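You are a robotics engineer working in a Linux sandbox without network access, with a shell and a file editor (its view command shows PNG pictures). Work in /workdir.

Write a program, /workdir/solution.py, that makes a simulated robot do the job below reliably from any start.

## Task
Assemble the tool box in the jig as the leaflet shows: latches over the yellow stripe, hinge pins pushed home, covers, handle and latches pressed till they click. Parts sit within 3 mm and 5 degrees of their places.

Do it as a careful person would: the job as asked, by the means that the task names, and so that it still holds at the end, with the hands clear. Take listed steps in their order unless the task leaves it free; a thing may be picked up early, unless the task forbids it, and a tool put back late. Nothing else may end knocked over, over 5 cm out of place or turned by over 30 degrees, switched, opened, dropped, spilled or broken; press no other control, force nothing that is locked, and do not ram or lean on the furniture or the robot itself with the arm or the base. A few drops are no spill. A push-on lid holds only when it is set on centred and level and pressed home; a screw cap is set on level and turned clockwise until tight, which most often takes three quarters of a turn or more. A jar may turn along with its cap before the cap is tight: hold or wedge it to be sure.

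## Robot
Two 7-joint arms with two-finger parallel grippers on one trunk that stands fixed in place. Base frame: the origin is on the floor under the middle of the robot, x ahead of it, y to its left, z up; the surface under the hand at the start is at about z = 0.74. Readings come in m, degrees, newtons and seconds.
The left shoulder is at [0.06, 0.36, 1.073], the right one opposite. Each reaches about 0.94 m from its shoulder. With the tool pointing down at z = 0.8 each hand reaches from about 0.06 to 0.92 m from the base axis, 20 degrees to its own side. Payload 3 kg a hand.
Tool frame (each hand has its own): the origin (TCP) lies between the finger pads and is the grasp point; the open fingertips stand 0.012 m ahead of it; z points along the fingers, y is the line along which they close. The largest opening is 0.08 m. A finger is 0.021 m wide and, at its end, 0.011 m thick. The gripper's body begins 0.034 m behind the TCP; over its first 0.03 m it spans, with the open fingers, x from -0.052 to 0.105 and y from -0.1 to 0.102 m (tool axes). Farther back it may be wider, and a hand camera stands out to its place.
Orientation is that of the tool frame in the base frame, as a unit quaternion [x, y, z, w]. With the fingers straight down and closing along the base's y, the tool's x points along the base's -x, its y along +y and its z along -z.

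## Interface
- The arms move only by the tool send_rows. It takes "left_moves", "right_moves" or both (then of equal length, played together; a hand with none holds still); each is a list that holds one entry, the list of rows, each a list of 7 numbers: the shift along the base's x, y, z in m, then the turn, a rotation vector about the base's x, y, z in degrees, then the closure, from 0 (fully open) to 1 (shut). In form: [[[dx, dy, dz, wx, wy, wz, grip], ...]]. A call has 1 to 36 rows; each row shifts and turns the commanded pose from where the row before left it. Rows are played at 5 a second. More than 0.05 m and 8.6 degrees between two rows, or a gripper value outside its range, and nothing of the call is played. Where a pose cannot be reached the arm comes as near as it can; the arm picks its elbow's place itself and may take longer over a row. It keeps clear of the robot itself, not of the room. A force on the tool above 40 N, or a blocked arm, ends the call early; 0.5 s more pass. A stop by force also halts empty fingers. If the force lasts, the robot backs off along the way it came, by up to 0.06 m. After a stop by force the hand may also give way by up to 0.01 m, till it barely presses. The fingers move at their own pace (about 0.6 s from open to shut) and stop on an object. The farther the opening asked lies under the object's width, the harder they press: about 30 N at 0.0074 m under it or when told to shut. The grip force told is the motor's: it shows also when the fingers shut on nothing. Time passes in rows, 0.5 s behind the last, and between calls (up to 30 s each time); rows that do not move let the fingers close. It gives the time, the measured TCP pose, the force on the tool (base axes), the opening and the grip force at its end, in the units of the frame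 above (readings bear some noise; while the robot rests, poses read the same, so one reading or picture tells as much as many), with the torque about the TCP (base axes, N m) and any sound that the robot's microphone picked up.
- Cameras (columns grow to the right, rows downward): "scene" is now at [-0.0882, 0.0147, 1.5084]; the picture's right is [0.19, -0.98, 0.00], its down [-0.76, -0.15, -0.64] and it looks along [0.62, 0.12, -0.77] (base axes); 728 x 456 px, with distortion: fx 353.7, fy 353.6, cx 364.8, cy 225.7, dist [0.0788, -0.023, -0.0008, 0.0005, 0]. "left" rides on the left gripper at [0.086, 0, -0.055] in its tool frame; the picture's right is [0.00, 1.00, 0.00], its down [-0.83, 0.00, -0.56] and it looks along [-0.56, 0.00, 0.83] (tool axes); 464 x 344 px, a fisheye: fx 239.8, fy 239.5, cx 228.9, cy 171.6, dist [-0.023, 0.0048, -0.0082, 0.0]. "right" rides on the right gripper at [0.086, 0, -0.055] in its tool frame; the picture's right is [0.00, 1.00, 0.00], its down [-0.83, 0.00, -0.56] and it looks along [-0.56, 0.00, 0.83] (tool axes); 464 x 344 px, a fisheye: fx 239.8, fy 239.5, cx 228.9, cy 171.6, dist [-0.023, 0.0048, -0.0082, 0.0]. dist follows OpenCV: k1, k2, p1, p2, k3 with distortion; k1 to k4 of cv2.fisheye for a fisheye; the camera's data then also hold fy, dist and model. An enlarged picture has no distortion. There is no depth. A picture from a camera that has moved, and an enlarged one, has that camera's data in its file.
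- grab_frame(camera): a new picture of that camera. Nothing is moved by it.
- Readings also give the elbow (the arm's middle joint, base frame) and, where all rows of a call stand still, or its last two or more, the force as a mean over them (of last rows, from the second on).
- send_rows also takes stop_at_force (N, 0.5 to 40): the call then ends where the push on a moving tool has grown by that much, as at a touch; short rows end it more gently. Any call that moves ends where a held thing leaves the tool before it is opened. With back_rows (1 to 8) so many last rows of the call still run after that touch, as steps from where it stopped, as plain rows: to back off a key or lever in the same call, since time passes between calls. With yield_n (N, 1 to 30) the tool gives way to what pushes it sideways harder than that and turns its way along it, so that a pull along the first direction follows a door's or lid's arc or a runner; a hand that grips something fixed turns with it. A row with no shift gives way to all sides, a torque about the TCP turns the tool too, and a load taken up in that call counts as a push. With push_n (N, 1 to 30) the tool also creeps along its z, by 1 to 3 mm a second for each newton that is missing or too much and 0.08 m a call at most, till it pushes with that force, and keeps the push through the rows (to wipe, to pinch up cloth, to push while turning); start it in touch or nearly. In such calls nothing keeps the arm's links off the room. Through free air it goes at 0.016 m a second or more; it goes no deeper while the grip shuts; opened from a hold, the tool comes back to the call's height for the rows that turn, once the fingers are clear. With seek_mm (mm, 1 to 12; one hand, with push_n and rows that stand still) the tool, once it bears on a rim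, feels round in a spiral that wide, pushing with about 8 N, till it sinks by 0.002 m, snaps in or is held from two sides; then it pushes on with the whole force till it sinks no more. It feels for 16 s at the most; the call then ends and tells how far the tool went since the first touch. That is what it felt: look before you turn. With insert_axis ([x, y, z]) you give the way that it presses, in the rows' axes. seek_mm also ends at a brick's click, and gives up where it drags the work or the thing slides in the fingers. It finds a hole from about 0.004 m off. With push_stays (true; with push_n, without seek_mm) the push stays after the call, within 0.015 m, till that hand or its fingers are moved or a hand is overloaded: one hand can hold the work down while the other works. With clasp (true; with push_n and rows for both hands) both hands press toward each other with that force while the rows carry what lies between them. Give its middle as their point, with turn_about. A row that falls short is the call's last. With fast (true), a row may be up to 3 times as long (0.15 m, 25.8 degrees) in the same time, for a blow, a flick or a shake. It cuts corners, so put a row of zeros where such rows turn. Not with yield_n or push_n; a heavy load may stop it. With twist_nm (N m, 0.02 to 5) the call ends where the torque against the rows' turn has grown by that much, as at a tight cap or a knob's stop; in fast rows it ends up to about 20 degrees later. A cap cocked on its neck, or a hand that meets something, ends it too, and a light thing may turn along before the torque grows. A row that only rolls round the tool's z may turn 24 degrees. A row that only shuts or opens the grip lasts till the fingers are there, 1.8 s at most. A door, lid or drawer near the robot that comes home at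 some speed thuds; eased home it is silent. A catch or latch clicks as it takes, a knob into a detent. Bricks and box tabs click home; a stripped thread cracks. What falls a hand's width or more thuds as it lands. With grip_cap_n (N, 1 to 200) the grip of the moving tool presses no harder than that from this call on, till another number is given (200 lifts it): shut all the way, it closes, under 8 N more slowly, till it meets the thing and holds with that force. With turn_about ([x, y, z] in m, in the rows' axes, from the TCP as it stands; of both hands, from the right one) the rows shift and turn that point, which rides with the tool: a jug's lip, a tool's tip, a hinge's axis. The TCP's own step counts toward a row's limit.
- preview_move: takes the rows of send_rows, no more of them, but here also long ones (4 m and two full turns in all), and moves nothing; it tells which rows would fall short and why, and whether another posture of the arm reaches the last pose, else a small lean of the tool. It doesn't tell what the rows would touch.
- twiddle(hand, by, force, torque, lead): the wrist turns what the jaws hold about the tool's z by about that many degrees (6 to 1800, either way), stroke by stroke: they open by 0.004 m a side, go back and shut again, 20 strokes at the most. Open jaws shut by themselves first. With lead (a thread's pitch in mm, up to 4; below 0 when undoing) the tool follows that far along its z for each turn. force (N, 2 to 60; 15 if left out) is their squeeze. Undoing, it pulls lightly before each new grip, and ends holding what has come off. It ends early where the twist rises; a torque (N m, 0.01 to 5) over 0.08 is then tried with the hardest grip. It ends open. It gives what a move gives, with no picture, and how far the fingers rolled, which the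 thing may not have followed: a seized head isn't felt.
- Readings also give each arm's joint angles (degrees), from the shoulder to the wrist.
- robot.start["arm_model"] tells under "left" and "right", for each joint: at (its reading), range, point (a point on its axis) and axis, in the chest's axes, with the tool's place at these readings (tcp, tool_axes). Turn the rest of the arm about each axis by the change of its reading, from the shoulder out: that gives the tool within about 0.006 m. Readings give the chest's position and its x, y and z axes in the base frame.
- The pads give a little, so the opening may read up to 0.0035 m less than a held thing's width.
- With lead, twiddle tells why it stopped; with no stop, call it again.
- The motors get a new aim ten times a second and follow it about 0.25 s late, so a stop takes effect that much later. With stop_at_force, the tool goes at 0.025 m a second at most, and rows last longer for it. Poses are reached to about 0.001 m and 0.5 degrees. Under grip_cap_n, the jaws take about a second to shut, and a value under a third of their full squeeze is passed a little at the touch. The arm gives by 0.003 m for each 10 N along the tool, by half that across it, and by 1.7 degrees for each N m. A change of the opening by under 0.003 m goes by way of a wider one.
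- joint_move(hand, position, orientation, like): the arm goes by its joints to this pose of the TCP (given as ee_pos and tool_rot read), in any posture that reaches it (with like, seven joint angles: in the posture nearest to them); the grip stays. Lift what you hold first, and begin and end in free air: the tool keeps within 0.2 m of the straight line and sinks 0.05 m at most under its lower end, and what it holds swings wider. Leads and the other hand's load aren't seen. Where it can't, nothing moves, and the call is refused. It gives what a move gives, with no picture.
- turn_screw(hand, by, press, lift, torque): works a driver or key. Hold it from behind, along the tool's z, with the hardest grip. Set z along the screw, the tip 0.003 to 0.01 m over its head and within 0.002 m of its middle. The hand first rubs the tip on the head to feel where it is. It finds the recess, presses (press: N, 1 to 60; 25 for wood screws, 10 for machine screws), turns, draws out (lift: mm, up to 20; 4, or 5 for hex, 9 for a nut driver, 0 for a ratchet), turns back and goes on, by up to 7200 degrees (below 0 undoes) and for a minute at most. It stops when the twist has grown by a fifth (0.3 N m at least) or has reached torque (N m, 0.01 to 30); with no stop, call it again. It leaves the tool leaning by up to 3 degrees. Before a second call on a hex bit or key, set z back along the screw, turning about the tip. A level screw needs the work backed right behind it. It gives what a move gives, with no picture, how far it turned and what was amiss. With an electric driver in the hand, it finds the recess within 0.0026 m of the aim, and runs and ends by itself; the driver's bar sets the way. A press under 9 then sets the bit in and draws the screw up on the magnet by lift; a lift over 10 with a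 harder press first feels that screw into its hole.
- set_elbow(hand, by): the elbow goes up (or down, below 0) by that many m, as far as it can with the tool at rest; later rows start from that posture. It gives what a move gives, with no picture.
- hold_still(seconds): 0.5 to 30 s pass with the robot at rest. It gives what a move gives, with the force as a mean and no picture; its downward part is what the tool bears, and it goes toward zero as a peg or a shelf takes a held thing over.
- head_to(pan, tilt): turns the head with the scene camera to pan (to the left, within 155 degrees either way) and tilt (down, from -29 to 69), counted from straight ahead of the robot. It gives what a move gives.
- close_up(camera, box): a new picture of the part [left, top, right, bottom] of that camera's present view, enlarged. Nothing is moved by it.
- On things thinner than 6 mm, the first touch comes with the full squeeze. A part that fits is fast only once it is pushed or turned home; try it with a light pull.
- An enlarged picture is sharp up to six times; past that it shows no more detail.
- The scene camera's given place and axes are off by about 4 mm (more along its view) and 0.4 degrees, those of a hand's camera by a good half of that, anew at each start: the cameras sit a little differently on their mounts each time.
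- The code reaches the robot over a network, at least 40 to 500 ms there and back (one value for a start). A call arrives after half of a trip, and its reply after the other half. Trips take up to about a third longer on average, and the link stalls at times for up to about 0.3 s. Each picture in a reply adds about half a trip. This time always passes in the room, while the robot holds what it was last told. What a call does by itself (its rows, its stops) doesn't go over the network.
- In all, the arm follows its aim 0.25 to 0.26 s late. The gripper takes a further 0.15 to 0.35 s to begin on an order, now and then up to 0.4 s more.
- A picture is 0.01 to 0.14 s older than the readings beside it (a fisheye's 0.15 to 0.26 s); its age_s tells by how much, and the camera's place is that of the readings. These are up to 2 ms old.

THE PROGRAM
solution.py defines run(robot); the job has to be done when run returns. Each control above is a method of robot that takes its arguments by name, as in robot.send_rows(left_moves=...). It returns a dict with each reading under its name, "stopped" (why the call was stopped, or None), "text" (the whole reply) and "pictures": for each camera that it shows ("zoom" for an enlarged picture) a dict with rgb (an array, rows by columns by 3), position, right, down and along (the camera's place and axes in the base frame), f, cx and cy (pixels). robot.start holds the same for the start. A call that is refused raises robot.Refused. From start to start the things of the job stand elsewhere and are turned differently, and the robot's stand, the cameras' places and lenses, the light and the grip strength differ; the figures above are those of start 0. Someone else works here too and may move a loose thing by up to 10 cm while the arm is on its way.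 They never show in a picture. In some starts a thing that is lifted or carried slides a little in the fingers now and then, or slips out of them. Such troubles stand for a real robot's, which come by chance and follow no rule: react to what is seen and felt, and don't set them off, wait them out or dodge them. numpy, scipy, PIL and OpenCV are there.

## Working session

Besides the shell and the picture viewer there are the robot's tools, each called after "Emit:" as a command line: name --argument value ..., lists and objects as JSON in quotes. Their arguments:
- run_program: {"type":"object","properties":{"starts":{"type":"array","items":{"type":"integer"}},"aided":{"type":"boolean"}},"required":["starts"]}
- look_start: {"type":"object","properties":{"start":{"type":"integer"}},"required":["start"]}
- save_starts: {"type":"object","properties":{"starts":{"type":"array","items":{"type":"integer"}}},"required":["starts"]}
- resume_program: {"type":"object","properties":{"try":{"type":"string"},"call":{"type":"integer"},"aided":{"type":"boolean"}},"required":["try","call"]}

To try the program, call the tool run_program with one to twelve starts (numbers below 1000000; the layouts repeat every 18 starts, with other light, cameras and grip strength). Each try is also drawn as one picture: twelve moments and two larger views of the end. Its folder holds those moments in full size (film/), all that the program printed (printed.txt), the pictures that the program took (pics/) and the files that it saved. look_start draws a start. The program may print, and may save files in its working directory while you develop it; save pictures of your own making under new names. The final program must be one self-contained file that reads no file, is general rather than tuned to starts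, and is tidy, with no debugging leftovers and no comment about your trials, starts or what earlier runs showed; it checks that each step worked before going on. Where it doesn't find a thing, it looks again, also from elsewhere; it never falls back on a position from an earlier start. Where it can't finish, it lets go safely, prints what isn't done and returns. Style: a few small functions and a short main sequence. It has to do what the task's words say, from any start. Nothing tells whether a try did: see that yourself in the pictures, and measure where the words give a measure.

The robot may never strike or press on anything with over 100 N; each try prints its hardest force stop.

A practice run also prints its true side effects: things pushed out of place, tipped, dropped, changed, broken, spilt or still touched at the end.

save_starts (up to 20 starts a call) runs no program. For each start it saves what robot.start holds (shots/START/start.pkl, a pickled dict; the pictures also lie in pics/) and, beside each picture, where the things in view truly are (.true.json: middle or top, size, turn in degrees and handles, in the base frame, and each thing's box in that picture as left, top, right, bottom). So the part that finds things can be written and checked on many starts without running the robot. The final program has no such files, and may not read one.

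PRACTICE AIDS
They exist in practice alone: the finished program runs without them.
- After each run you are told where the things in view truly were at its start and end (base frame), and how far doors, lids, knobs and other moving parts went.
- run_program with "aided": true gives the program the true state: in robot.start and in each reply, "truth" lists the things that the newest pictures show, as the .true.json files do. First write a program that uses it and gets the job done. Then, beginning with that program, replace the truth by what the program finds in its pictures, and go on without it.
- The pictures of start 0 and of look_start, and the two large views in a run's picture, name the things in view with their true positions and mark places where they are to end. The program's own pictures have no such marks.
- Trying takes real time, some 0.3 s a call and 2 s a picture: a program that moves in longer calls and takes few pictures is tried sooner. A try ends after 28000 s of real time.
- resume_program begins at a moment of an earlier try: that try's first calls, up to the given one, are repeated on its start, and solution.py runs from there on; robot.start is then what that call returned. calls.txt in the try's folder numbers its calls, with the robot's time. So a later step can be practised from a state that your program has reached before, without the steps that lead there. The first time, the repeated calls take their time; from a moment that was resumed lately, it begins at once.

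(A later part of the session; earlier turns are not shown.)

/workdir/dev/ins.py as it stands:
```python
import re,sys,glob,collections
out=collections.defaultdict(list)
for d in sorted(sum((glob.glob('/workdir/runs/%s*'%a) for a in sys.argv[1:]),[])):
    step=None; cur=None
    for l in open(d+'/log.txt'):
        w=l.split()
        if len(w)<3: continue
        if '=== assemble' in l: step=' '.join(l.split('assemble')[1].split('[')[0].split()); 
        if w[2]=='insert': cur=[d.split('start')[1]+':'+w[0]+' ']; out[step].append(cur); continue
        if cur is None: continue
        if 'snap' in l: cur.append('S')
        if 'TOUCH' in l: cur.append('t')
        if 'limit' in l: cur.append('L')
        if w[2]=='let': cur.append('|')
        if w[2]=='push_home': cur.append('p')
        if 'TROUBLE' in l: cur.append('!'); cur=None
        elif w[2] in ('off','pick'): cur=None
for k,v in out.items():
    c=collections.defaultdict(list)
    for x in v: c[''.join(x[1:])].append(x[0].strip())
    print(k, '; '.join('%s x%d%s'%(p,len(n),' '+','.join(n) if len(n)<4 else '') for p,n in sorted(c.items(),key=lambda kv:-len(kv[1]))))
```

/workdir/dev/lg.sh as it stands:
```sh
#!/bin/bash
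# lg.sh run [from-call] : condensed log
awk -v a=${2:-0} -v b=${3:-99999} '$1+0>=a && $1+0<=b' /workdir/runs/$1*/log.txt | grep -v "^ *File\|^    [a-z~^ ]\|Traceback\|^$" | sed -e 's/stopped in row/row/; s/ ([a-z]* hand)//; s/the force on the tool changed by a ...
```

```bash
cd /workdir && cat src/i_work.py; cat dev/x_trace.py
```

```text
# ---------------------------------------------------------------- taking, passing and fitting parts

# How far from its place a part may seem to be when it is home.
SEATED = 2.5
# Where a part is tried, across its way, when it does not go in.
NEAR_TRIALS = [(0, 0)] * 2 + [s * 1.4 * turn(z=angle)[:2, 0] for angle in range(0, 180, 60) for s in SIDES]
FAR_TRIALS = [(0, 0)] + [s * 2.8 * turn(z=angle)[:2, 0] for angle in range(0, 180, 30) for s in SIDES]


def inspect(bench, arm, part):
    """Fits a loose part, and the parts right beside it, in a picture from the hand above it."""
    def fit_within(thing, far):
        frame = upright_frame(thing.model, thing.pose)
        return fit(thing.model, thing.pose, [view], (far, far, 0.3, 0.2, 0.2, far + 1), bench.around(thing), frame)

    under = arm.tool[:3, 3] + upward(arm.tool) * (part.middle[2] - arm.tool[2, 3]) / upward(arm.tool)[2]
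    view = arm.look(np.vstack([part.corners, under + 40 * np.array([X, -X, Y, -Y])]))
    beside = [other for other in bench.loose()
              if other is not part and clearance(other.model, other.pose, [(part.model, part.pose)], 35) < 35]
    for thing in (*beside, part):
        found = fit_within(thing, 3)
        if thing is part and found.outline < SEEN + 0.15:
            found = better(found, fit_within(part, 9), 0.2)
        if found.outline > SEEN:
            thing.pose = found.pose
    if found.outline <= SEEN:
        raise Trouble("the %s is not where it was" % part.kind.name)


def over(part, tool, room):
    """The tool drawn back until its fingertips stand that far above the part."""
    rise = max(TABLE_Z + 47, part.corners[:, 2].max()) + room - place_of(tool, 12 * Z)[2]
    return shift(*upward(tool) * rise / upward(tool)[2]) @ tool


def opening_for(hold, others):
    """The opening that leaves the fingers most room, toward the part and toward its neighbours."""
    def room(spare):
        hand = hand_model(round(hold.grip.width + spare))
        return min(spare / 2, clearance(hand, hold.pose @ hold.grip.tool, others) + 1)
    return min(80, hold.grip.width + max((12, 9, 6), key=room))


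def close_on(arm, part, grip):
    """Shuts the fingers, which centres the part between them."""
    error = six_of(inv(arm.tool) @ part.pose @ grip.tool) * (1, 0, 1, 0, 1, 0)
    arm.grip(0)
    if arm.opening < 1 or abs(arm.opening + 0.5 - grip.width) > 3:
        arm.grip(grip.width + 10)
        raise Trouble("the fingers did not close on the %s" % part.kind.name)
    arm.load, arm.gripped, arm.hold = part, grip, nudge(error) @ inv(grip.tool)


def work_loose(bench, arm):
    """Draws the part in the hand lengthwise off the fixture that it is caught on, with a steady, moderate pull."""
    part, start = arm.load, arm.tool
    points = np.vstack([place_of(inv(part.pose) @ thing.pose, thing.model.points) for thing in bench.things
                        if thing.kind is None and thing.model not in (PLATE, STRIPE)])
    gaps, longest = part.model.gaps(points).min(1), np.argmax(part.model.half)
    way = unit(part.pose[:3, longest] * (1, 1, 0)) * np.sign((part.model.middle - points[np.argmin(gaps)])[longest])
    for _ in range(50 if gaps.min() < 2 and part.model is not BODY else 0):
        if (arm.tool - start)[:3, 3] @ way < 20:
            arm.go(shift(*(26 * way + arm.force) / 5) @ arm.aim, step=2, rest=12)
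    arm.go(arm.tool)


def pick(bench, part, hold):
    """Takes the part that lies under the hand, and lifts it."""
    arm, tool, pull = hold.arm, hold.pose @ hold.grip.tool, way_out(bench, part)
    arm.asked = opening_for(hold, bench.around(part))
    arm.settle(over(part, tool, 8), 1.5)
    arm.go(tool, step=5, stop_at_force=6)
    if (arm.tool - tool)[:3, 3] @ upward(tool) > 3:
        raise Trouble("the fingers met something beside the %s" % part.kind.name)
    part.pose, part.times_pushed = hold.pose, 0
    close_on(arm, part, hold.grip)
    for _ in range(2):
        if part.caught:
            work_loose(bench, arm)
        freed = shift(*pull) @ arm.aim
        part.caught = not arm.go(freed, shift(z=12) @ freed, step=4, stop_at_force=20)
        if not part.caught:
            return
    let_go(arm)
    raise Trouble("the %s did not come up" % part.kind.name)


def check_load(bench, arm, *also, again=False):
    """Fits the part between the fingers, where it may have slid or swung; the view also shows these points.

    When it is checked again after a touch, the earlier fit stands unless the view plainly speaks against it."""
    def fit_from(swing, spread):
        return fit(part.model, arm.tool @ turn(y=swing) @ arm.hold, [view], spread, bench.around(), arm.tool)

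    part = arm.load
    view = arm.look(np.vstack([place_of(arm.tool @ arm.hold, part.model.corners), *also]))
    found = fit_from(0, (1.5, 0.4, 1.5, 1.5, 2, 0.7))
    for swing in (0, 15, -15, 30, -30) if again or found.outline < SEEN + 0.15 else ():
        found = better(found, fit_from(swing, (5, 0.4, 5, 2, 7, 1)), 0.1)
    if again:
        found = better(fit_from(0, np.zeros(6)), found, 0.15)
    if found.outline < SEEN:
        raise Trouble("the %s is not between the fingers as it was" % part.kind.name)
    arm.hold = inv(arm.tool) @ found.pose
    return view


def let_go(arm, away=None, spare=7):
    """Opens the fingers a little and draws the hand away."""
    part, arm.load = arm.load, None
    part.pose = arm.tool @ arm.hold
    arm.grip(arm.gripped.width + spare)
    arm.go(shift(*15 * (upward(arm.tool) if away is None else away)) @ arm.aim, step=6)


def set_down(bench, hold):
    """Lays the part in the hand on the table."""
    arm, part = hold.arm, hold.arm.load
    travel(bench, arm, raised(arm, hold.pose @ inv(arm.hold), TABLE_Z + 30))
    with suppress(Trouble):
        check_load(bench, arm)
    arm.go(shift(z=-2) @ hold.pose @ inv(arm.hold), step=4, stop_at_force=4)
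    let_go(arm)
    part.pose = hold.pose


def hand_over(bench, route):
    """Passes the part to the other hand."""
    giver, taker, grip, part = route.pick.arm, route.put.arm, route.put.grip, route.pick.arm.load
    travel(bench, giver, route.meeting @ inv(giver.hold))
    check_load(bench, giver)
    part.pose, taker.asked = giver.tool @ giver.hold, min(80, grip.width + 12)
    travel(bench, taker, part.pose @ grip.tool @ shift(z=-130))
    try:
        taker.go(part.pose @ grip.tool @ shift(z=-40), step=25, rest=2)
        giver.grip(0)
        check_load(bench, giver)
        part.pose = giver.tool @ giver.hold
        fingers = [(hand_as_seen(round(giver.opening)), giver.tool)]
        found = fit(part.model, part.pose, [taker.look(part.corners)], (1, 1, 1, 0.7, 0.7, 0.7), fingers)
        part.pose = found.pose if found.outline > SEEN else part.pose
        taker.settle(part.pose @ grip.tool @ shift(z=-25))
        if not taker.go(part.pose @ grip.tool, step=5, stop_at_force=5):
            raise Trouble("the hands met in passing the %s" % part.kind.name)
        close_on(taker, part, grip)
        let_go(giver, -giver.tool[:3, 2], 11)
    finally:
        empty = giver if taker.load else taker
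        empty.go(empty.aim @ shift(z=-110), step=20)
    park(bench, giver)


def refit_parent(bench, arm, parent, view):
    """Moves the estimate of the body or the lid some way toward what the view shows; the jig leaves it little play."""
    others = bench.around(parent) + shapes(arm, arm.tool)[1:]
    found = fit(parent.model, parent.pose, [view], (0.5, 0.5, 0.1, 0.05, 0.05, 0.2), others)
    if parent.kind and found.outline > SEEN:
        parent.pose = parent.pose @ nudge(0.3 * six_of(inv(parent.pose) @ found.pose))


def insert(bench, hold, parent, slot):
    """Lines the part in the hand up with its place and slides it in; if it meets an edge, tries a little aside."""
    arm, part, kind = hold.arm, hold.arm.load, hold.arm.load.kind
    twin, entry = nearest_twin(kind, parent.pose @ slot, hold.pose), max(4, kind.lead - 8)
    stages = [before for before in (13, 10, 10, kind.short or -3) if before < entry]

    def tool_at(before, trial=(0, 0)):
        aside = trial[0] * np.cross(kind.way, Y) + (trial[1] - kind.shy * (before > 12)) * Y
        return parent.pose @ slot @ shift(*aside - before * kind.way) @ twin @ inv(arm.hold)

    travel(bench, arm, shift(z=25 if kind.way[2] == 0 else 0) @ tool_at(kind.lead + 12))
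    for count, trial in enumerate(NEAR_TRIALS + FAR_TRIALS):
        arm.go(tool_at(kind.lead + 8), step=8, rest=2, stop_at_force=10)
        view = check_load(bench, arm, place_of(parent.pose @ slot, part.model.corners), again=count > 0)
        refit_parent(bench, arm, parent, view)
        arm.settle(tool_at(kind.lead + 3, trial))
        if arm.go(tool_at(entry, trial), step=1, stop_at_force=6):
            arm.go(*(tool_at(before, trial) for before in stages), step=2.5, stop_at_force=10)
        lenient = count >= len(NEAR_TRIALS)
        entered = has_entered(kind, arm.tool @ arm.hold, parent.pose @ slot, kind.lead / (2 if lenient else 5))
        if entered and kind.clicks and not arm.clicked:
            arm.go(tool_at(-8, trial), step=2, stop_at_force=22)
        if arm.clicked or entered and (lenient or not kind.clicks):
            let_go(arm)
            if arm.clicked or not kind.pushes:
                part.pose = parent.pose @ slot @ twin
            return
    arm.go(tool_at(kind.lead + 8), step=8)
    raise Trouble("the %s does not go in" % kind.name)


def nearest_twin(kind, place, pose):
    return min(kind.twins, key=lambda twin: apart(place @ twin, pose)[1])


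def sits(kind, pose, place, short):
    """Whether a part at this pose is in line with its place, and no more than so far short of it."""
    off = pose @ inv(nearest_twin(kind, place, pose))
    move = place_of(inv(place) @ off, kind.model.middle) - kind.model.middle
    left, slack = move @ -kind.way, min(short, 5)
    in_line = np.linalg.norm(move + left * kind.way) < slack + 0.5 and apart(off, place)[1] < 2 * slack
    return in_line and -6 < left < short


def has_entered(kind, pose, place, short=SEATED):
    """Whether a part at this pose is in its place, or so far in that it can be pushed home."""
    return sits(kind, pose, place, (kind.lead + kind.short) / 2 if kind.pushes else short)


def push_home(bench, part, place, force):
    """Presses the part in with shut fingers."""
    kind, back = part.kind, -place[:3, :3] @ part.kind.way
    options = holds(bench, kind.pushes, [place @ twin for twin in kind.twins], bench.around(part)).values()
    if not options:
        raise Trouble("the fingers cannot get at the %s" % kind.name)
    hold = min(options, key=lambda hold: hold.cost + sum(apart(hold.arm.tool, hold.pose @ hold.grip.tool)) / 20)
    arm, tool, twin = hold.arm, hold.pose @ hold.grip.tool, nearest_twin(kind, place, part.pose)
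    before = shift(*((part.pose - place @ twin)[:3, 3] @ back + 6) * back) @ tool
    park(bench, bench.other(arm))
    arm.go(shift(z=max(0, 12 + before[2, 3] - arm.aim[2, 3])) @ arm.aim)
    arm.asked = 0
    travel(bench, arm, shift(z=12) @ before)
    arm.grip(0)
    arm.settle(before)
    arm.go(shift(*-0.6 * force * back) @ tool, step=3, stop_at_force=force)
    part.pose = shift(*max(0, (arm.tool - tool)[:3, 3] @ back) * back) @ place @ twin
    arm.go(shift(*(6 + max(0, (tool - arm.aim)[:3, 3] @ back)) * back) @ arm.aim, step=6)


def verify(bench, part, place):
    """Looks whether the part sits in its place, if need be from several sides."""
    def fit_to(views):
        return fit(part.model, part.pose, views, (1.5, 1.5, 1.5, 1, 1, 1), bench.around(part))

    arm = min(bench.arms, key=lambda arm: np.linalg.norm(arm.tool[:3, 3] - part.middle))
    arm.go(shift(z=45) @ arm.aim, rest=2)
    found, clicked = fit_to([arm.look(part.corners)]), any(arm.clicked for arm in bench.arms)
    if not clicked and (found.outline < SEEN or not sits(part.kind, found.pose, place, SEATED)):
        found = fit_to(study(bench, part.middle, part.model.radius + 25, 190 + part.model.radius / 2))
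        if found.outline < SEEN or not sits(part.kind, found.pose, place, SEATED):
            raise Trouble("the %s does not sit in its place" % part.kind.name)
    seat = place @ nearest_twin(part.kind, place, part.pose)
    part.pose = seat @ nudge(six_of(inv(seat) @ found.pose) * (0.3, 0.3, 0, 0, 0, 0.3) * (found.outline > SEEN))


def finish(bench, part, place):
    """Presses a part home that has entered its place, till it clicks if it should, and checks it."""
    kind, bench.handled = part.kind, part
    part.times_pushed += 1
    for force in ((25, 35) if kind.clicks else (20,)) if kind.pushes else ():
        if not any(arm.clicked for arm in bench.arms):
            push_home(bench, part, place, force)
    if kind.clicks and not any(arm.clicked for arm in bench.arms):
        raise Trouble("the %s has not clicked" % kind.name)
    verify(bench, part, place)
    part.loose, bench.handled, bench.named[kind.name] = False, None, part
    for arm in bench.arms:
        arm.clicked = False


def take(bench, choose):
    """Plans, looks at the chosen part from close by, plans anew if it lies otherwise, and takes it."""
    seen = None
    for _ in range(4):
        route, part = choose()
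        if route.cost == np.inf:
            return route
        arm, tool, bench.handled = route.pick.arm, route.pick.pose @ route.pick.grip.tool, part
        if seen is part and max(apart(arm.tool, over(part, tool, 25))) < 15:
            break
        park(bench, bench.other(arm))
        arm.asked = opening_for(route.pick, bench.around(part))
        travel(bench, arm, over(part, tool, 25))
        inspect(bench, arm, part)
        seen = part
    pick(bench, part, route.pick)
    return route


def drag(bench, part, hold, move):
    """Bears lightly on the part with shut fingers, draws it over the table and finds it anew."""
    arm, tool, bench.handled = hold.arm, hold.pose @ hold.grip.tool, part
    park(bench, bench.other(arm))
    arm.asked = 0
    travel(bench, arm, shift(z=15) @ tool)
    arm.go(shift(z=-3) @ tool, step=3, stop_at_force=3)
    for _ in range(9):
        if arm.force[2] < 7:
            arm.go(shift(z=-1) @ arm.aim, rest=2)
    arm.go(shift(*move) @ arm.aim, step=4, stop_at_force=20)
    arm.go(shift(z=30) @ arm.aim)
    part.pose, part.lost = shift(*0.7 * move) @ part.pose, True
    search(bench, part, head_views(bench))


def make_room(bench, parts):
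    """For parts that the fingers cannot get at: takes a neighbour away, or draws one of them into the open."""
    other = in_the_way(bench, parts)
    if other:
        return set_aside(bench, other)
    for part in parts:
        way = plan_drag(bench, part)
        if way:
            return drag(bench, part, *way)
    bench.handled = parts[0]
    raise Trouble("the %s cannot be gripped" % parts[0].kind.name)


def set_aside(bench, part):
    route = take(bench, lambda: plan_aside(bench, part))
    if route.cost == np.inf:
        make_room(bench, [part])
    else:
        set_down(bench, route.put)
        part.times_moved += 1


def bring(bench, parts, parent, slot):
    """Takes one of these parts a stage on: into its place, or to where it can be gripped better."""
    route = take(bench, lambda: plan(bench, parts, parent.pose @ slot))
    if route.cost == np.inf:
        make_room(bench, parts)
    elif route.stopover:
        set_down(bench, route.put)
    else:
        if route.meeting is not None:
            hand_over(bench, route)
        insert(bench, route.put, parent, slot)


def assemble(bench, name, parent, slot):
    """Does one step of the leaflet."""
    kind, parent, box = KINDS[name], bench.named[parent], [(FINISHED_BOX, bench.named["jig"].pose)]
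    for _ in range(12):
        place = bench.place = parent.pose @ slot
        parts = [part for part in bench.loose() if part.kind is kind]
        if not parts:
            raise Trouble("the %s is not to be seen" % name)
        for part in parts:
            take_out = part.times_pushed > 1 and picks(bench, part, bench.around(part))
            if has_entered(kind, part.pose, place) and not take_out:
                return finish(bench, part, place)
        blocking = shut_in(bench, BODY if name == "body" else FINISHED_BOX) if name in ("body", "lid") else ()
        if blocking:
            set_aside(bench, blocking[0])
        else:
            bring(bench, [part for part in parts if clearance(part.model, part.pose, box) < 2] or parts, parent, slot)
    raise Trouble("the %s could not be brought to its place" % name)


# ---- development tracing (not part of the final program)
import time, pickle, traceback, os
np.set_printoptions(precision=1, suppress=True, linewidth=220)
DEV = {'calls': 0, 't': 0.0, 'pic': 0, 'bench': None, 't0': time.time(), 'robot': None}
NAMES = {id(v): k for k, v in list(globals().items()) if isinstance(v, Model)}
NAMES.update({id(v): k for k, v in CUPS.items()})
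def log(*a):
    with open('log.txt', 'a') as f: print('%3d %6.1f' % (DEV['calls'], DEV['t']), *a, file=f)
def spin_and_lean(tool):
    axis = np.cross((0, 0, -1), tool[:3, 2])
    lean = unit(axis)[:2] * np.degrees(np.arctan2(np.linalg.norm(axis), -tool[2, 2]))
    return yaw_of(turn(*-lean) @ tool @ DOWN), lean
def _short(x):
    if isinstance(x, Thing): return '%s@%s' % (NAMES[id(x.model)], x.middle.round())
    if isinstance(x, (Arm, Kind)): return x.name
    if isinstance(x, Hold):
        t = x.pose @ x.grip.tool; s, l = spin_and_lean(t)
        return 'Hold(%s c%.1f w%.0f at %s spin %d lean %s post %s)' % (x.arm.name, x.cost, x.grip.width, t[:3, 3].round(), s, l.round(), np.int32(x.arm.posture(t)[0]))
    if isinstance(x, Route): return 'Route(%s meet %s)' % (_short(x.put), None if x.meeting is None else six_of(x.meeting).round())
    if isinstance(x, np.ndarray) and x.shape == (4, 4): return str(six_of(x).round())
    if isinstance(x, (Bench, list)) or callable(x): return ''
    return str(x)
class Spy:
    def __init__(s, robot): s.r, s.start, s.Refused = robot, robot.start, robot.Refused
    def __getattr__(s, name):
        def call(**k):
            try: r = getattr(s.r, name)(**k)
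            except s.Refused as e:
                log('   REFUSED', name, str(e)[:200], np.int32(k.get('like', []))); raise
            DEV['calls'] += 1; DEV['t'] = r.get('t', DEV['t'])
            DEV['reply'] = r
            if name in ('send_rows', 'joint_move'):
                h = k.get('hand') or ('left' if 'left_moves' in k else 'right')
                with open('all.txt', 'a') as f: print(DEV['calls'], DEV['t'], h[0], len(k.get(h + '_moves', [[]])[0]), k.get('stop_at_force', ''), np.array(r[h + '_ee_pos']) * 1000, r[h + '_force'], round(r[h + '_width'] * 1000, 1), np.int32(r[h + '_joint angles']), 'STOP' * bool(r['stopped']), file=f)
                if name == 'joint_move' and np.abs(np.array(k['like']) - r[h + '_joint angles']).max() > 8: log('   unlike', h, np.int32(k['like']), np.int32(r[h + '_joint angles']))
                odd = [l for l in r['text'].split('\n') if not l.startswith(('t:', 'left_', 'right_', 'chest', 'head', 'stops so far', 'stopped', 'left joints', 'right joints'))]
                if r['stopped'] or odd or DEV.get('all'):
                    log('   !', h, (r['stopped'] or '').replace('the force on the tool changed by as much as was asked', 'TOUCH').split(';')[0][:120], odd, 'at', np.array(r[h + '_ee_pos']) * 1000, 'F', r[h + '_force'], 'w', round(r[h + '_width'] * 1000, 1))
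            return r
        return call
def _wrap(name):
    inner = globals()[name]
    def f(*a, **k):
        log(name, *[_short(x) for x in a]); return inner(*a, **k)
    globals()[name] = f
for _n in DEV.get('wrap', 'drag pick set_down hand_over insert push_home set_aside in_the_way search study'.split()): _wrap(_n)
_fit = fit
def fit(model, pose, views, spread, others=(), frame=None):
    r = _fit(model, pose, views, spread, others, frame)
    if views[0].tool is not None and not DEV.get('quiet'):
        fr = pose @ shift(*model.middle) if frame is None else frame
        log('   fit', NAMES[id(model)], 'pic', getattr(views[0], 'n', '?'), 'd', six_of(inv(fr) @ r.pose @ inv(pose) @ fr), 'q %.2f %.2f' % r[1:3], 'mid', place_of(r.pose, model.middle), 'yaw %.1f' % yaw_of(r.pose))
        if hasattr(views[0], 'n'):
            with open('fits.pkl', 'ab') as f:
                pickle.dump((views[0].n, NAMES[id(model)], pose, spread, [(NAMES.get(id(m), 'hand'), p) for m, p in others], frame, r.pose, views[0].pose, views[0].tool, views[0].opening, views[0].f), f)
    return r
_look = Arm.look
def look(self, points):
    v = _look(self, points); v.n = DEV['pic'] = DEV['calls']
    return v
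Arm.look = look
_settle = Arm.settle
def settle(self, goal, within=1.0):
    e0, n = six_of(inv(self.tool) @ goal), DEV['calls']; _settle(self, goal, within)
    with open('settle.txt', 'a') as f: print(n, self.name, DEV['calls'] - n, e0, six_of(inv(self.tool) @ goal).round(2).tolist(), file=f)
Arm.settle = settle
_close_on = close_on
def close_on(arm, part, grip):
    try: _close_on(arm, part, grip)
    finally: log('   closed', round(arm.opening, 1), 'of', grip.width, 'F', arm.force)
_let_go = let_go
def let_go(arm, *a):
    p = arm.tool @ arm.hold
    log('   let go', six_of(inv(DEV['bench'].named['jig'].pose) @ p), 'F', arm.force); _let_go(arm, *a)
_verify = verify
def verify(bench, part, place):
    _verify(bench, part, place); log('   off', (six_of(inv(place @ nearest_twin(part.kind, place, part.pose)) @ part.pose) / 0.3)[[0, 1, 5]])
_calibrate = calibrate
def calibrate(bench):
    old = [a.mount for a in bench.arms]; _calibrate(bench)
    log('calibrated', [(six_of(inv(m) @ a.mount).round(2).tolist(), round(a.zoom, 4)) for m, a in zip(old, bench.arms)], six_of(bench.named['jig'].pose).round(2).tolist())
_examine = examine
def examine(kind, views, known, point, expected):
    with open('examine.pkl', 'ab') as f:
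        pickle.dump((kind.name, [(v.n, v.pose, v.tool, v.opening, v.f) for v in views], [(NAMES[id(m)], p) for m, p in known], point, expected), f)
    DEV['quiet'], t = True, time.time(); r = _examine(kind, views, known, point, expected); DEV['quiet'] = False
    log('   examined', kind.name, [v.n for v in views], point, None if r is None else (place_of(r, kind.model.middle), r[2, :3].round(2).tolist(), round(yaw_of(r))), 'real %d' % (time.time() - t))
    return r
def _init(s, text):
    Exception.__init__(s, text); log('TROUBLE', text); print(DEV['calls'], text)
Trouble.__init__ = _init
def dump(bench, tag):
    state = dict(things=[(NAMES[id(t.model)], t.pose, t.kind and t.kind.name, t.loose) for t in bench.things], lost=[t.lost for t in bench.things],
                 named={k: bench.things.index(t) for k, t in bench.named.items()}, fix=bench.head_fix, extent=bench.extent,
                 arms=[(a.mount, a.zoom, a.asked, a.aim) for a in bench.arms], calls=DEV['calls'], start={**bench.robot.start, 'text': '', 'pictures': {k: {**v, 'rgb': np.shape(v['rgb'])} for k, v in bench.robot.start['pictures'].items()}}, tools=[a.tool for a in bench.arms])
    with open('states.pkl', 'ab') as f: pickle.dump((tag, state), f)
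_assemble = assemble
def assemble(bench, name, parent, slot):
    log('=== assemble', name, slot[:3, 3], 'real %d' % (time.time() - DEV['t0'])); dump(bench, name)
    _assemble(bench, name, parent, slot)
_prepare = prepare
def prepare(bench):
    DEV['bench'] = bench; _prepare(bench); dump(bench, 'prepared')
def restore(robot, state):
    start = dict(state['start']); start['pictures'] = {k: {**v, 'rgb': np.zeros(v['rgb'], 'u1')} for k, v in start['pictures'].items()}
    now = {k: v for k, v in robot.start.items() if k != 'pictures'}
    robot.start = start; b = Bench(robot)
    for nm, p, k, loose in state['things']: b.add(CUPS[nm] if nm in CUPS else globals()[nm], p, KINDS.get(k)).loose = loose
    b.named = {k: b.things[i] for k, i in state['named'].items()}; b.head_fix, b.extent = state['fix'], state['extent']
    for a, (m, z, asked, aim) in zip(b.arms, state['arms']):
        a.mount, a.zoom, a.asked, a.aim = m, z, asked, aim
        if 'left_ee_pos' in now: a.reply = now
    for t, l in zip(b.things, state.get('lost', [])): t.lost = l
    DEV['calls'] = state['calls']; DEV['bench'] = b
    return b
_run = run
def run(robot):
    try: _run(Spy(robot))
    except Exception as e:
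        log(traceback.format_exc()[-900:]); print('EXC', DEV['calls'], repr(e))
    log('END real %d' % (time.time() - DEV['t0']))
def load_states(run):
    S, f = [], open('/workdir/runs/%s/states.pkl' % run, 'rb')
    while True:
        try: S.append(pickle.load(f))
        except EOFError: return S
def state_at(run, call):
    return [s for t, s in load_states(run) if s['calls'] <= call][-1]
```

```bash
cd /workdir && ls runs | tail -9; grep -n "40 N\|blocked\|over" runs/032_start23/log.txt | cut -c1-260; echo; W=220 dev/lg.sh 032_start23 85 115
```

```text
032_start22
032_start23
032_start25
032_start29
032_start30
032_start46
032_start50
a1
a2
126:277  481.3    ! right stopped in row 1 (right hand): the force on the tool passed its limit at 40 N (the readings are from after the stop) [] at [532.1  22.9 756.1] F [0.7, 0.8, 1.0] w 11.0
206:444  758.5 === assemble cover [-100.6    0.    27. ] real 869
217:465  791.1 === assemble cover [100.6   0.   27. ] real 908
244:521  885.6 hand_over  Route(Hold(left c2.9 w4 at [588.  71. 867.] spin -90 lean [24. -0.] post [ 33  31   0 103 -22  60 -42]) meet [ 492.  -26.  998.  -54.  -59. -127.])
261:562  952.5 hand_over  Route(Hold(right c3.1 w4 at [588. -70. 867.] spin 89 lean [-24.   0.] post [ 33  31   0 103 -22  60 -41]) meet [491.  26. 997.  48.  46. -34.])

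 87 127.3 examined latch [79, 83, 87] [533.3 44 756.4] (array([530.5, 28.9, 746.8]), [-0.0, 1.0, -0.0], 3) real 6
 87 127.3 === assemble body [0 0 0] real 164
 94 149.2 fit red pic 94 d [1 0.6 -0.1 0 -0 0.3] q 0.70 0.65 mid [568 291.4 769.1] yaw 90.9
 94 149.2 fit BODY pic 94 d [-1.1 1.6 0 0.1 -0.1 0.2] q 0.77 0.74 mid [759.8 347.3 784.5] yaw 169.3
 94 149.2 pick BODY@[760 347 785] Hold(left c4.0 w2 at [772 414 800] spin 169 lean [0 -0] post [-4 49 0 84 0 45 -194])
 97 155.2 closed 3.0 of 2.5 F [0.9 1.2 0.8]
 98 156.8 insert Hold(left c0.0 w2 at [602 -0 812] spin -90 lean [0 0] post [33 38 0 103 0 38 -56]) JIG@[665 -0 761] [0 0 0 0 0 0]
104 166.0 fit BODY pic 104 d [-0.1 0.1 -0.3 -0.3 -0.3 -0] q 0.89 0.67 mid [669.7 -1.7 828] yaw -90.3
104 166.0 fit JIG pic 104 d [-0 0 0 0 0 0] q 0.00 0.00 mid [665.2 -0.2 761] yaw -90.1
107 172.9 ! left row 8: TOUCH [] at [601.5 -1.9 819.4] F [0.1, 0.8, -2.5] w 3.0
109 174.8 fit BODY pic 109 d [-0.1 0 -0.1 -0 1.7 -0] q 0.90 0.67 mid [669.7 -1.6 827] yaw -90.3
109 174.8 fit BODY pic 109 d [-0.1 0 -0.1 -0 1.7 -0] q 0.90 0.67 mid [669.7 -1.6 827] yaw -90.3
109 174.8 fit BODY pic 109 d [-1.2 0.1 12 2.5 -0.3 0.8] q 0.17 0.30 mid [669.1 -0 812.5] yaw -91.7
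109 174.8 fit BODY pic 109 d [2.7 0.1 -0.7 -0.2 16.2 -0.2] q 0.46 0.62 mid [669.9 1.2 827.8] yaw -90.2
109 174.8 fit BODY pic 109 d [-2.8 -0.2 8.3 2.3 -8.2 0.4] q 0.17 0.26 mid [669 0.1 817.1] yaw -91.8
109 174.8 fit BODY pic 109 d [-7.3 0.7 13.6 1.6 5.4 -0.3] q 0.29 0.14 mid [670 -14.5 812.4] yaw -89.2
109 174.8 fit BODY pic 109 d [0 -0 -0 0 0 -0] q 0.34 0.56 mid [669.7 -1.9 826.9] yaw -90.3
109 174.8 fit JIG pic 109 d [-0 0 0 0 0 0] q 0.00 0.00 mid [665.2 -0.2 761] yaw -90.1
113 184.6 ! left row 10: TOUCH [] at [601.9 -1.3 812.2] F [0.9, 0.5, -2.1] w 3.0
113 184.6 let go [1.1 0.6 1.4 0.3 0.1 -0.1] F [0.9 0.5 -2.1]
```

```bash
cd /workdir && W=190 dev/lg.sh 032_start50 470 560
```

```text
470 900.6 fit HANDLE pic 470 d [1.6 0 -1.8 -0.3 -0.6 0] q 0.46 0.84 mid [708 220.4 797] yaw 60.0
470 900.6 fit HANDLE pic 470 d [0.9 -0 -1.8 -0.5 0.2 -0.1] q 0.45 0.88 mid [707.8 220.2 797.1] yaw 60.1
470 900.6 fit HANDLE pic 470 d [1.2 -0 -1.7 0.2 -13.8 0.2] q 0.45 0.80 mid [707.9 220.9 797] yaw 59.8
470 900.6 fit HANDLE pic 470 d [2.6 0.1 -3.1 -0.5 12.4 -0.3] q 0.75 0.49 mid [708.2 220.4 798.5] yaw 60.2
470 900.6 fit HANDLE pic 470 d [-12.9 0 -5.6 -0 -3.9 0.1] q 0.46 0.80 mid [706.4 217.9 802.7] yaw 59.9
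470 900.6 fit HANDLE pic 470 d [-5 -0.6 -3.1 3.4 9.2 -0.7] q 0.32 0.63 mid [698.8 208.3 800.5] yaw 62.3
471 905.0 ! left row 9: TOUCH [] at [708.7 220.4 791.1] F [-0.3, -0.7, -0.9] w 21.2
471 905.0 let go [-270.4 -6.4 -9.6 -0.3 -0 150] F [-0.3 -0.7 -0.9]
480 922.1 fit LID pic 480 d [3.7 -1.7 0.3 0.1 0.1 -0.1] q 0.60 0.67 mid [814.2 -398.9 756.3] yaw 96.6
480 922.1 pick LID@[814 -399 756] Hold(right c2.7 w3 at [779 -330 766] spin 6 lean [-0 1] post [2 54 0 81 0 45 -4])
483 929.5 closed 2.9 of 2.6 F [-0.7 0.2 0.8]
484 931.3 insert Hold(right c2.7 w3 at [745 -123 841] spin 179 lean [-0 -0] post [19 47 0 82 0 50 -160]) BODY@[719 -51 797] [0 0 64 0 0 0]
490 941.6 fit LID pic 490 d [0.5 -0.1 -1.5 0.1 -1.1 -0.2] q 0.67 0.56 mid [716.7 -50.7 866.1] yaw -89.9
490 941.6 fit BODY pic 490 d [0.2 0.1 0 0 0 -0] q 0.92 0.74 mid [719.3 -50.8 796.5] yaw -90.2
494 951.0 ! right row 8: TOUCH [] at [745.2 -122.6 851.5] F [-0.9, -0.9, -0.8] w 2.9
496 953.0 fit LID pic 496 d [-0.8 0 0.3 -0.3 1.5 0.3] q 0.76 0.57 mid [715.6 -50.8 863.6] yaw -90.8
496 953.0 fit LID pic 496 d [-0.8 0 0.3 -0.3 1.5 0.3] q 0.74 0.56 mid [715.6 -50.8 863.6] yaw -90.8
496 953.0 fit LID pic 496 d [-0.9 0.3 0.2 0.1 -13.6 0.6] q 0.73 0.59 mid [715.9 -50.9 864.1] yaw -91.1
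496 953.0 fit LID pic 496 d [-0.9 0 0.3 -0.4 16.5 0.2] q 0.77 0.56 mid [715.4 -50.8 863.5] yaw -90.8
496 953.0 fit LID pic 496 d [-1.7 0 -12.5 -1.2 1.6 -0.2] q 0.43 0.61 mid [722 -51.5 862.5] yaw -90.3
496 953.0 fit LID pic 496 d [4.1 0.2 1.8 -0.5 -4 0.1] q 0.45 0.32 mid [720.2 -51 879.8] yaw -90.7
496 953.0 fit LID pic 496 d [-0 -0 -0 0 0 -0] q 0.35 0.51 mid [715.7 -50.9 865] yaw -90.5
496 953.0 fit BODY pic 496 d [0.4 0.3 0 0 0 0] q 0.85 0.77 mid [719.5 -51 796.5] yaw -90.2
501 967.3 ! right row 8: TOUCH [] at [745.9 -123.1 852.4] F [-2.4, -0.3, -0.1] w 2.9
503 969.3 fit LID pic 503 d [-0.2 0 0 -0.1 -0 0] q 0.69 0.53 mid [717.9 -50.6 863.5] yaw -90.3
503 969.3 fit LID pic 503 d [-0.1 0.3 -0.1 0.3 -0.2 0.4] q 0.74 0.63 mid [718.4 -50.7 864.1] yaw -90.6
503 969.3 fit LID pic 503 d [-0.1 0.3 -0.1 0.3 -15.2 0.4] q 0.73 0.61 mid [718.4 -50.7 864.1] yaw -90.7
503 969.3 fit LID pic 503 d [-0.2 0.1 -0 -0 14.9 0.1] q 0.72 0.53 mid [718.1 -50.6 863.6] yaw -90.4
503 969.3 fit LID pic 503 d [1.9 -0 -6.6 -0.4 12.4 -0.4] q 0.40 0.48 mid [732.8 -50.9 852.8] yaw -90.0
503 969.3 fit LID pic 503 d [4.8 0.5 2.3 -0.7 -4.5 -0.2] q 0.46 0.44 mid [722.6 -51.1 878] yaw -89.9
503 969.3 fit LID pic 503 d [-0 0 -0 -0 0 0] q 0.73 0.54 mid [718 -50.6 863.6] yaw -90.2
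503 969.3 fit BODY pic 503 d [0.3 0.2 0 0 0 0.1] q 0.84 0.69 mid [719.5 -51 796.5] yaw -90.1
509 985.1 ! right row 8: TOUCH [] at [746 -122.1 852.2] F [-4.2, -1.7, 0.8] w 2.9
511 987.1 fit LID pic 511 d [0.2 -0 -0.1 0 0.2 0] q 0.74 0.55 mid [716.5 -50.6 865.1] yaw -90.2
511 987.1 fit LID pic 511 d [-0.1 0 -0 -0 0.1 0.1] q 0.72 0.57 mid [716.3 -50.7 865] yaw -90.2
511 987.1 fit LID pic 511 d [-0.2 0.3 -0 0.3 -15.1 0.4] q 0.70 0.60 mid [716.6 -50.7 865.4] yaw -90.5
511 987.1 fit LID pic 511 d [-0.2 0.3 -0.1 0.2 14.9 0.5] q 0.70 0.62 mid [716.7 -50.7 865.5] yaw -90.6
511 987.1 fit LID pic 511 d [-5 0.1 -10.9 0.2 -1.1 0.3] q 0.20 0.70 mid [719.6 -50.6 863.6] yaw -90.6
511 987.1 fit LID pic 511 d [-2 0.4 11.7 0 -6.3 0.4] q 0.38 0.52 mid [715 -50.9 871.9] yaw -90.3
511 987.1 fit LID pic 511 d [-0 0 -0 -0 0 0] q 0.70 0.58 mid [716.3 -50.7 865] yaw -90.1
511 987.1 fit BODY pic 511 d [0.3 0.1 0 0 0 0.1] q 0.92 0.81 mid [719.4 -51.1 796.5] yaw -90.1
514 998.4 ! right row 9: TOUCH [] at [745.8 -124 849.3] F [0.0, -1.5, -1.0] w 2.9
516 1000.5 fit LID pic 516 d [-0.2 0 -0 -0 -0 0.1] q 0.68 0.52 mid [716.5 -50.4 864.2] yaw -90.2
516 1000.5 fit LID pic 516 d [-0.1 0.3 -0.1 0.3 -0.1 0.4] q 0.66 0.59 mid [717 -50.5 864.6] yaw -90.5
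516 1000.5 fit LID pic 516 d [-0.1 0.3 -0.1 0.4 -15.1 0.4] q 0.67 0.57 mid [717.1 -50.5 864.7] yaw -90.6
516 1000.5 fit LID pic 516 d [-0.2 0.1 0 -0 14.9 0.1] q 0.66 0.51 mid [716.5 -50.5 864.2] yaw -90.3
516 1000.5 fit LID pic 516 d [-2.2 0 -11.9 0.1 1 0.1] q 0.17 0.55 mid [723.1 -50.4 862.8] yaw -90.3
516 1000.5 fit LID pic 516 d [4 0.4 2.9 -0.3 -6 0.2] q 0.40 0.33 mid [721.1 -50.8 879.1] yaw -90.2
516 1000.5 fit LID pic 516 d [-0 0 -0 -0 0 0] q 0.62 0.57 mid [716.6 -50.5 864.1] yaw -90.1
516 1000.5 fit BODY pic 516 d [0 0.3 0 0 -0 0.1] q 0.94 0.75 mid [719.7 -50.9 796.5] yaw -90.1
520 1012.3 ! right row 8: TOUCH [] at [745.7 -122.2 851.8] F [-1.4, 0.2, -0.4] w 2.9
522 1014.3 fit LID pic 522 d [-0.1 0.1 -0 0 0.2 0.1] q 0.72 0.53 mid [717.6 -50.2 863.9] yaw -90.3
522 1014.3 fit LID pic 522 d [-0.2 0.3 0 0.2 0.1 0.3] q 0.67 0.62 mid [717.7 -50.3 864.1] yaw -90.5
522 1014.3 fit LID pic 522 d [-0.1 0 -0 -0 -14.8 0.1] q 0.72 0.53 mid [717.6 -50.2 863.8] yaw -90.2
522 1014.3 fit LID pic 522 d [-0.1 0.1 -0 0 15.2 0.2] q 0.72 0.53 mid [717.6 -50.2 863.9] yaw -90.3
522 1014.3 fit LID pic 522 d [1.6 -0.1 -5.6 -0.8 13.2 -0.3] q 0.20 0.52 mid [732.6 -50.5 851.4] yaw -90.0
522 1014.3 fit LID pic 522 d [5.4 0.5 1.5 -0.2 -5.1 -0] q 0.42 0.43 mid [723 -50.7 880] yaw -90.0
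522 1014.3 fit LID pic 522 d [-0 0 -0 -0 0 0] q 0.72 0.60 mid [717.5 -50.2 863.9] yaw -90.1
522 1014.3 fit BODY pic 522 d [-0.1 -0 0 0 -0 0] q 0.84 0.71 mid [719.4 -50.8 796.5] yaw -90.1
525 1025.8 ! right row 8: TOUCH [] at [745.8 -124 849.5] F [-4.3, -0.6, -1.4] w 2.9
527 1027.9 fit LID pic 527 d [-0.1 0 -0 0 0.3 0.1] q 0.63 0.53 mid [716.3 -50.1 863.8] yaw -90.2
527 1027.9 fit LID pic 527 d [-0.1 0 -0.1 0.1 0.2 0.1] q 0.63 0.53 mid [716.4 -50 863.9] yaw -90.3
527 1027.9 fit LID pic 527 d [-0.1 0.3 -0.1 0.4 -14.8 0.4] q 0.67 0.61 mid [716.7 -50.1 864.3] yaw -90.5
527 1027.9 fit LID pic 527 d [-0.2 0.3 -0 0.2 15.1 0.3] q 0.66 0.62 mid [716.5 -50.2 864.1] yaw -90.4
527 1027.9 fit LID pic 527 d [-3.8 -0.1 4.4 -0.5 14.1 -0.3] q 0.37 0.39 mid [726.2 -50.1 841.5] yaw -90.0
527 1027.9 fit LID pic 527 d [1.6 0.3 0.4 0.1 4.4 -0.3] q 0.59 0.44 mid [716.5 -50.7 876.7] yaw -89.7
527 1027.9 fit LID pic 527 d [-0 0 -0 0 0 0] q 0.64 0.58 mid [716.3 -50.1 863.8] yaw -90.1
527 1027.9 fit BODY pic 527 d [0.2 0.3 0 0 -0 0] q 0.73 0.83 mid [719.8 -51.1 796.5] yaw -90.1
532 1041.2 ! right row 11: TOUCH [] at [745 -124.3 849.4] F [-0.6, 0.1, -1.3] w 2.9
534 1043.4 fit LID pic 534 d [-0 -0 -0.2 0 -0.6 -0] q 0.71 0.55 mid [715.4 -52 863.8] yaw -90.0
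534 1043.4 fit LID pic 534 d [-0 0 -0.2 0.1 -0.6 -0] q 0.70 0.55 mid [715.4 -52 863.8] yaw -90.0
534 1043.4 fit LID pic 534 d [-0.2 0 0.2 -0.4 -15.3 -0.2] q 0.75 0.51 mid [715 -52.2 862.8] yaw -89.7
534 1043.4 fit LID pic 534 d [-0 0.2 -0.2 0.3 14.2 0.2] q 0.69 0.65 mid [715.6 -52 864.2] yaw -90.2
534 1043.4 fit LID pic 534 d [2.7 0.1 -10.3 -0.5 7.9 0.6] q 0.20 0.48 mid [730.6 -52 857.2] yaw -90.8
534 1043.4 fit LID pic 534 d [-0.1 0.2 8.4 0.9 -8.8 0.7] q 0.36 0.49 mid [717.1 -52 875.6] yaw -90.6
534 1043.4 fit LID pic 534 d [-0 0 -0 -0 -0 -0] q 0.69 0.50 mid [715.5 -52 863.2] yaw -90.0
534 1043.4 fit BODY pic 534 d [-0.1 -0.1 0 0 0 0.1] q 0.92 0.63 mid [719.5 -50.8 796.5] yaw -90.1
537 1054.3 ! right row 8: TOUCH [] at [746.6 -122.9 852.1] F [-3.6, -0.6, -0.4] w 2.9
539 1056.4 fit LID pic 539 d [-0.2 0 -0.2 -0 -0 0.1] q 0.67 0.53 mid [716.3 -52.1 864.4] yaw -90.2
539 1056.4 fit LID pic 539 d [-0.1 -0 -0.2 0 -0 0.1] q 0.69 0.54 mid [716.4 -52 864.6] yaw -90.3
539 1056.4 fit LID pic 539 d [-0.1 0.1 -0.2 0.1 -15 0.1] q 0.69 0.50 mid [716.5 -52.1 864.5] yaw -90.3
539 1056.4 fit LID pic 539 d [-0.2 0.3 -0.2 0.2 14.9 0.4] q 0.65 0.60 mid [716.7 -52.2 864.9] yaw -90.5
539 1056.4 fit LID pic 539 d [-2.9 0 -8.4 -0 5.3 0.3] q 0.00 0.66 mid [724.2 -52.1 857.9] yaw -90.5
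539 1056.4 fit LID pic 539 d [2.6 0.3 4.8 -0.9 -5.4 0] q 0.51 0.38 mid [719 -52.3 876.4] yaw -89.9
539 1056.4 fit LID pic 539 d [-0 0 -0 -0 0 -0] q 0.71 0.59 mid [716.4 -52.1 864.3] yaw -90.1
539 1056.4 fit BODY pic 539 d [-0.1 -0.1 0 0 -0 0] q 0.92 0.71 mid [719.4 -50.8 796.5] yaw -90.1
545 1070.2 ! right row 8: TOUCH [] at [746 -122.2 851.9] F [-4.6, -0.5, 2.0] w 2.9
545 1070.2 let go [-0.3 0.4 75.3 0.3 0 -0.1] F [-4.6 -0.5 2]
549 1075.3 fit LID pic 549 d [-0.2 1.1 2.7 0.6 -0.6 -0] q 0.56 0.46 mid [718.9 -50.7 835] yaw -90.1
549 1075.3 study [717.8 -50.9 832.3] 171.1558158268086 263.0779079134043
```

```bash
cd /workdir && W=190 dev/lg.sh 032_start50 549 640 | grep -v " fit "; echo; W=200 dev/lg.sh 032_start23 255 300; python dev/ins.py 032
```

```text
549 1075.3 study [717.8 -50.9 832.3] 171.1558158268086 263.0779079134043
561 1092.5 TROUBLE the lid does not sit in its place
570 1102.8 search LID@[718 -51 832] 
570 1102.8 study [806.5 33.1 760] 203.07790791340432 300
582 1121.0 study [718.6 -47.1 803.7] 171.1558158268086 263.0779079134043
597 1142.9 examined lid [589, 593, 597] [718.6 -47.1 803.7] (array([713.1, -50.4, 837.8]), [-0.01, -0.09, 1.0], 90) real 30
597 1142.9 === assemble lid [0 0 64.3] real 1332
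601 1182.3 pick LID@[713 -51 838] Hold(right c3.0 w2 at [778 -56 856] spin -88 lean [24 -5] post [19 51 0 76 30 43 88])
604 1190.0 closed 2.8 of 2.5 F [-0.6 -0.3 0]
605 1191.8 insert Hold(right c0.8 w2 at [652 -46 845] spin 89 lean [-24 0] post [32 44 0 84 -21 65 -45]) BODY@[720 -51 797] [0 0 64 0 0 0]
614 1210.0 ! right row 11: TOUCH [] at [652.3 -45.2 845.8] F [0.3, 0.0, 0.5] w 2.8
614 1210.0 let go [-0.6 1.1 66.8 0.1 0.2 0] F [0.3 0 0.5]
618 1214.3 off [-0.8 0.7 0.1]
618 1214.3 === assemble pin [-125 74.6 80.4] real 1394
629 1234.8 pick PIN@[527 -12 766] Hold(left c8.6 w11 at [499 -12 769] spin 0 lean [0 -12] post [38 33 0 123 -30 14 68])
632 1242.2 closed 9.6 of 11 F [0 0.2 0.4]
633 1246.0 insert Hold(left c3.6 w11 at [790 94 836] spin -91 lean [-12 -10] post [19 51 0 78 13 36 -82]) BODY@[719 -51 797] [-125 75 80 0 0 0]

256 433.8 fit HOLDER pic 256 d [0.2 -1.3 -0.3 0 0 0.5] q 0.90 0.75 mid [521.7 -202.2 746.7] yaw 94.5
256 433.8 fit HANDLE pic 256 d [-0 -1.1 -0.1 0 -0 -0.1] q 0.90 0.66 mid [519.3 -110.5 765.2] yaw 106.3
256 433.8 pick HANDLE@[519 -111 765] Hold(left c4.6 w21 at [519 -111 790] spin -73 lean [0 -0] post [45 41 0 101 0 37 -27])
259 442.0 closed 21.0 of 21.2 F [0.9 0.1 0.5]
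260 443.7 set_down Hold(left c1.0 w21 at [753 249 790] spin -150 lean [0 0] post [9 48 0 88 0 43 -140])
264 450.1 fit HANDLE pic 264 d [-0.3 0.2 3 0.7 -0 -0] q 0.84 0.88 mid [750.6 248.9 795.6] yaw 29.8
265 452.9 ! left row 8: TOUCH [] at [754.6 249.2 793.7] F [-0.1, 0.6, 0.3] w 21.0
265 452.9 let go [-249.5 89.1 -11.6 0.2 0.4 119.9] F [-0.1 0.6 0.3]
267 455.2 set_aside LATCH@[530 29 747]
274 473.4 fit PIN pic 274 d [0 0 0 0 0 -0] q 0.00 0.00 mid [476 82.6 765.8] yaw -0.1
274 473.4 fit PIN pic 274 d [0 0 0 0 0 -0] q 0.08 0.00 mid [476 38.6 765.8] yaw -0.1
274 473.4 fit LATCH pic 274 d [0.5 0.1 -0.2 0 0 -0.1] q 0.92 0.64 mid [531 29 746.6] yaw 2.9
274 473.4 pick LATCH@[531 29 747] Hold(right c6.9 w13 at [531 22 757] spin 2 lean [0 0] post [39 39 0 112 0 28 36])
277 481.3 ! right row 1: the force on the tool passed its limit at 40 N (the readings are from after the stop) [] at [532.1 22.9 756.1] F [0.7, 0.8, 1.0] w 11.0
277 481.3 closed 11.0 of 12.7 F [0.7 0.8 1]
278 482.9 set_down Hold(right c5.0 w13 at [455 259 757] spin 89 lean [-0 -0] post [57 58 0 75 0 46 -32])
282 488.4 fit LATCH pic 282 d [-0.5 -0.1 -0.5 -0.3 -0.1 0] q 0.93 0.72 mid [449.4 258.7 779.5] yaw 89.8
283 491.1 let go [-259.6 -187.7 -11.7 0.2 127.2 127.4] F [-0.9 -0.1 1.9]
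289 501.7 fit COVER pic 289 d [-1 1.5 -0.2 -0.1 -0 0.3] q 0.92 0.69 mid [530.1 -499.5 750.3] yaw 145.5
289 501.7 fit LID pic 289 d [1.2 0.6 -0.4 0.2 -0.1 -0] q 0.89 0.81 mid [704.3 -355.8 755.6] yaw 92.3
289 501.7 pick LID@[704 -356 756] Hold(right c0.4 w2 at [770 -356 766] spin -87 lean [12 1] post [-1 53 0 83 16 45 73])
292 508.6 closed 2.5 of 2.5 F [-0.1 0.1 0.7]
293 510.2 insert Hold(right c0.2 w2 at [601 3 843] spin 89 lean [-12 0] post [35 38 0 96 -12 52 -45]) BODY@[669 -0 797] [0 0 64 0 0 0]
299 518.8 fit LID pic 299 d [-0.3 -0.6 2.1 -0.8 -0.2 -0.2] q 0.95 0.54 mid [665.6 0.1 860.3] yaw -90.1
299 518.8 fit BODY pic 299 d [0 0.3 -0 -0 0 0.1] q 0.73 0.00 mid [668.9 -0.1 796.6] yaw -90.2
body | x5; t| x2 22:116,50:305; tt| x1 23:98
divider | x16
yellow cup | x16
red cup | x15; t| x1 23:212; ! x1 25:200
lid | x7; ttttttttt|! x1 50:484; t| x1 50:605
pin |p x15; t|p x1 23:317
holder |pt x13; |p x3 19:388,29:390,46:455
cover S| x16
handle S| x6; St| x2 25:491,50:788
latch S| x12; St| x2 25:550,30:530; tS| x1 50:834; ttS| x1 50:880
```

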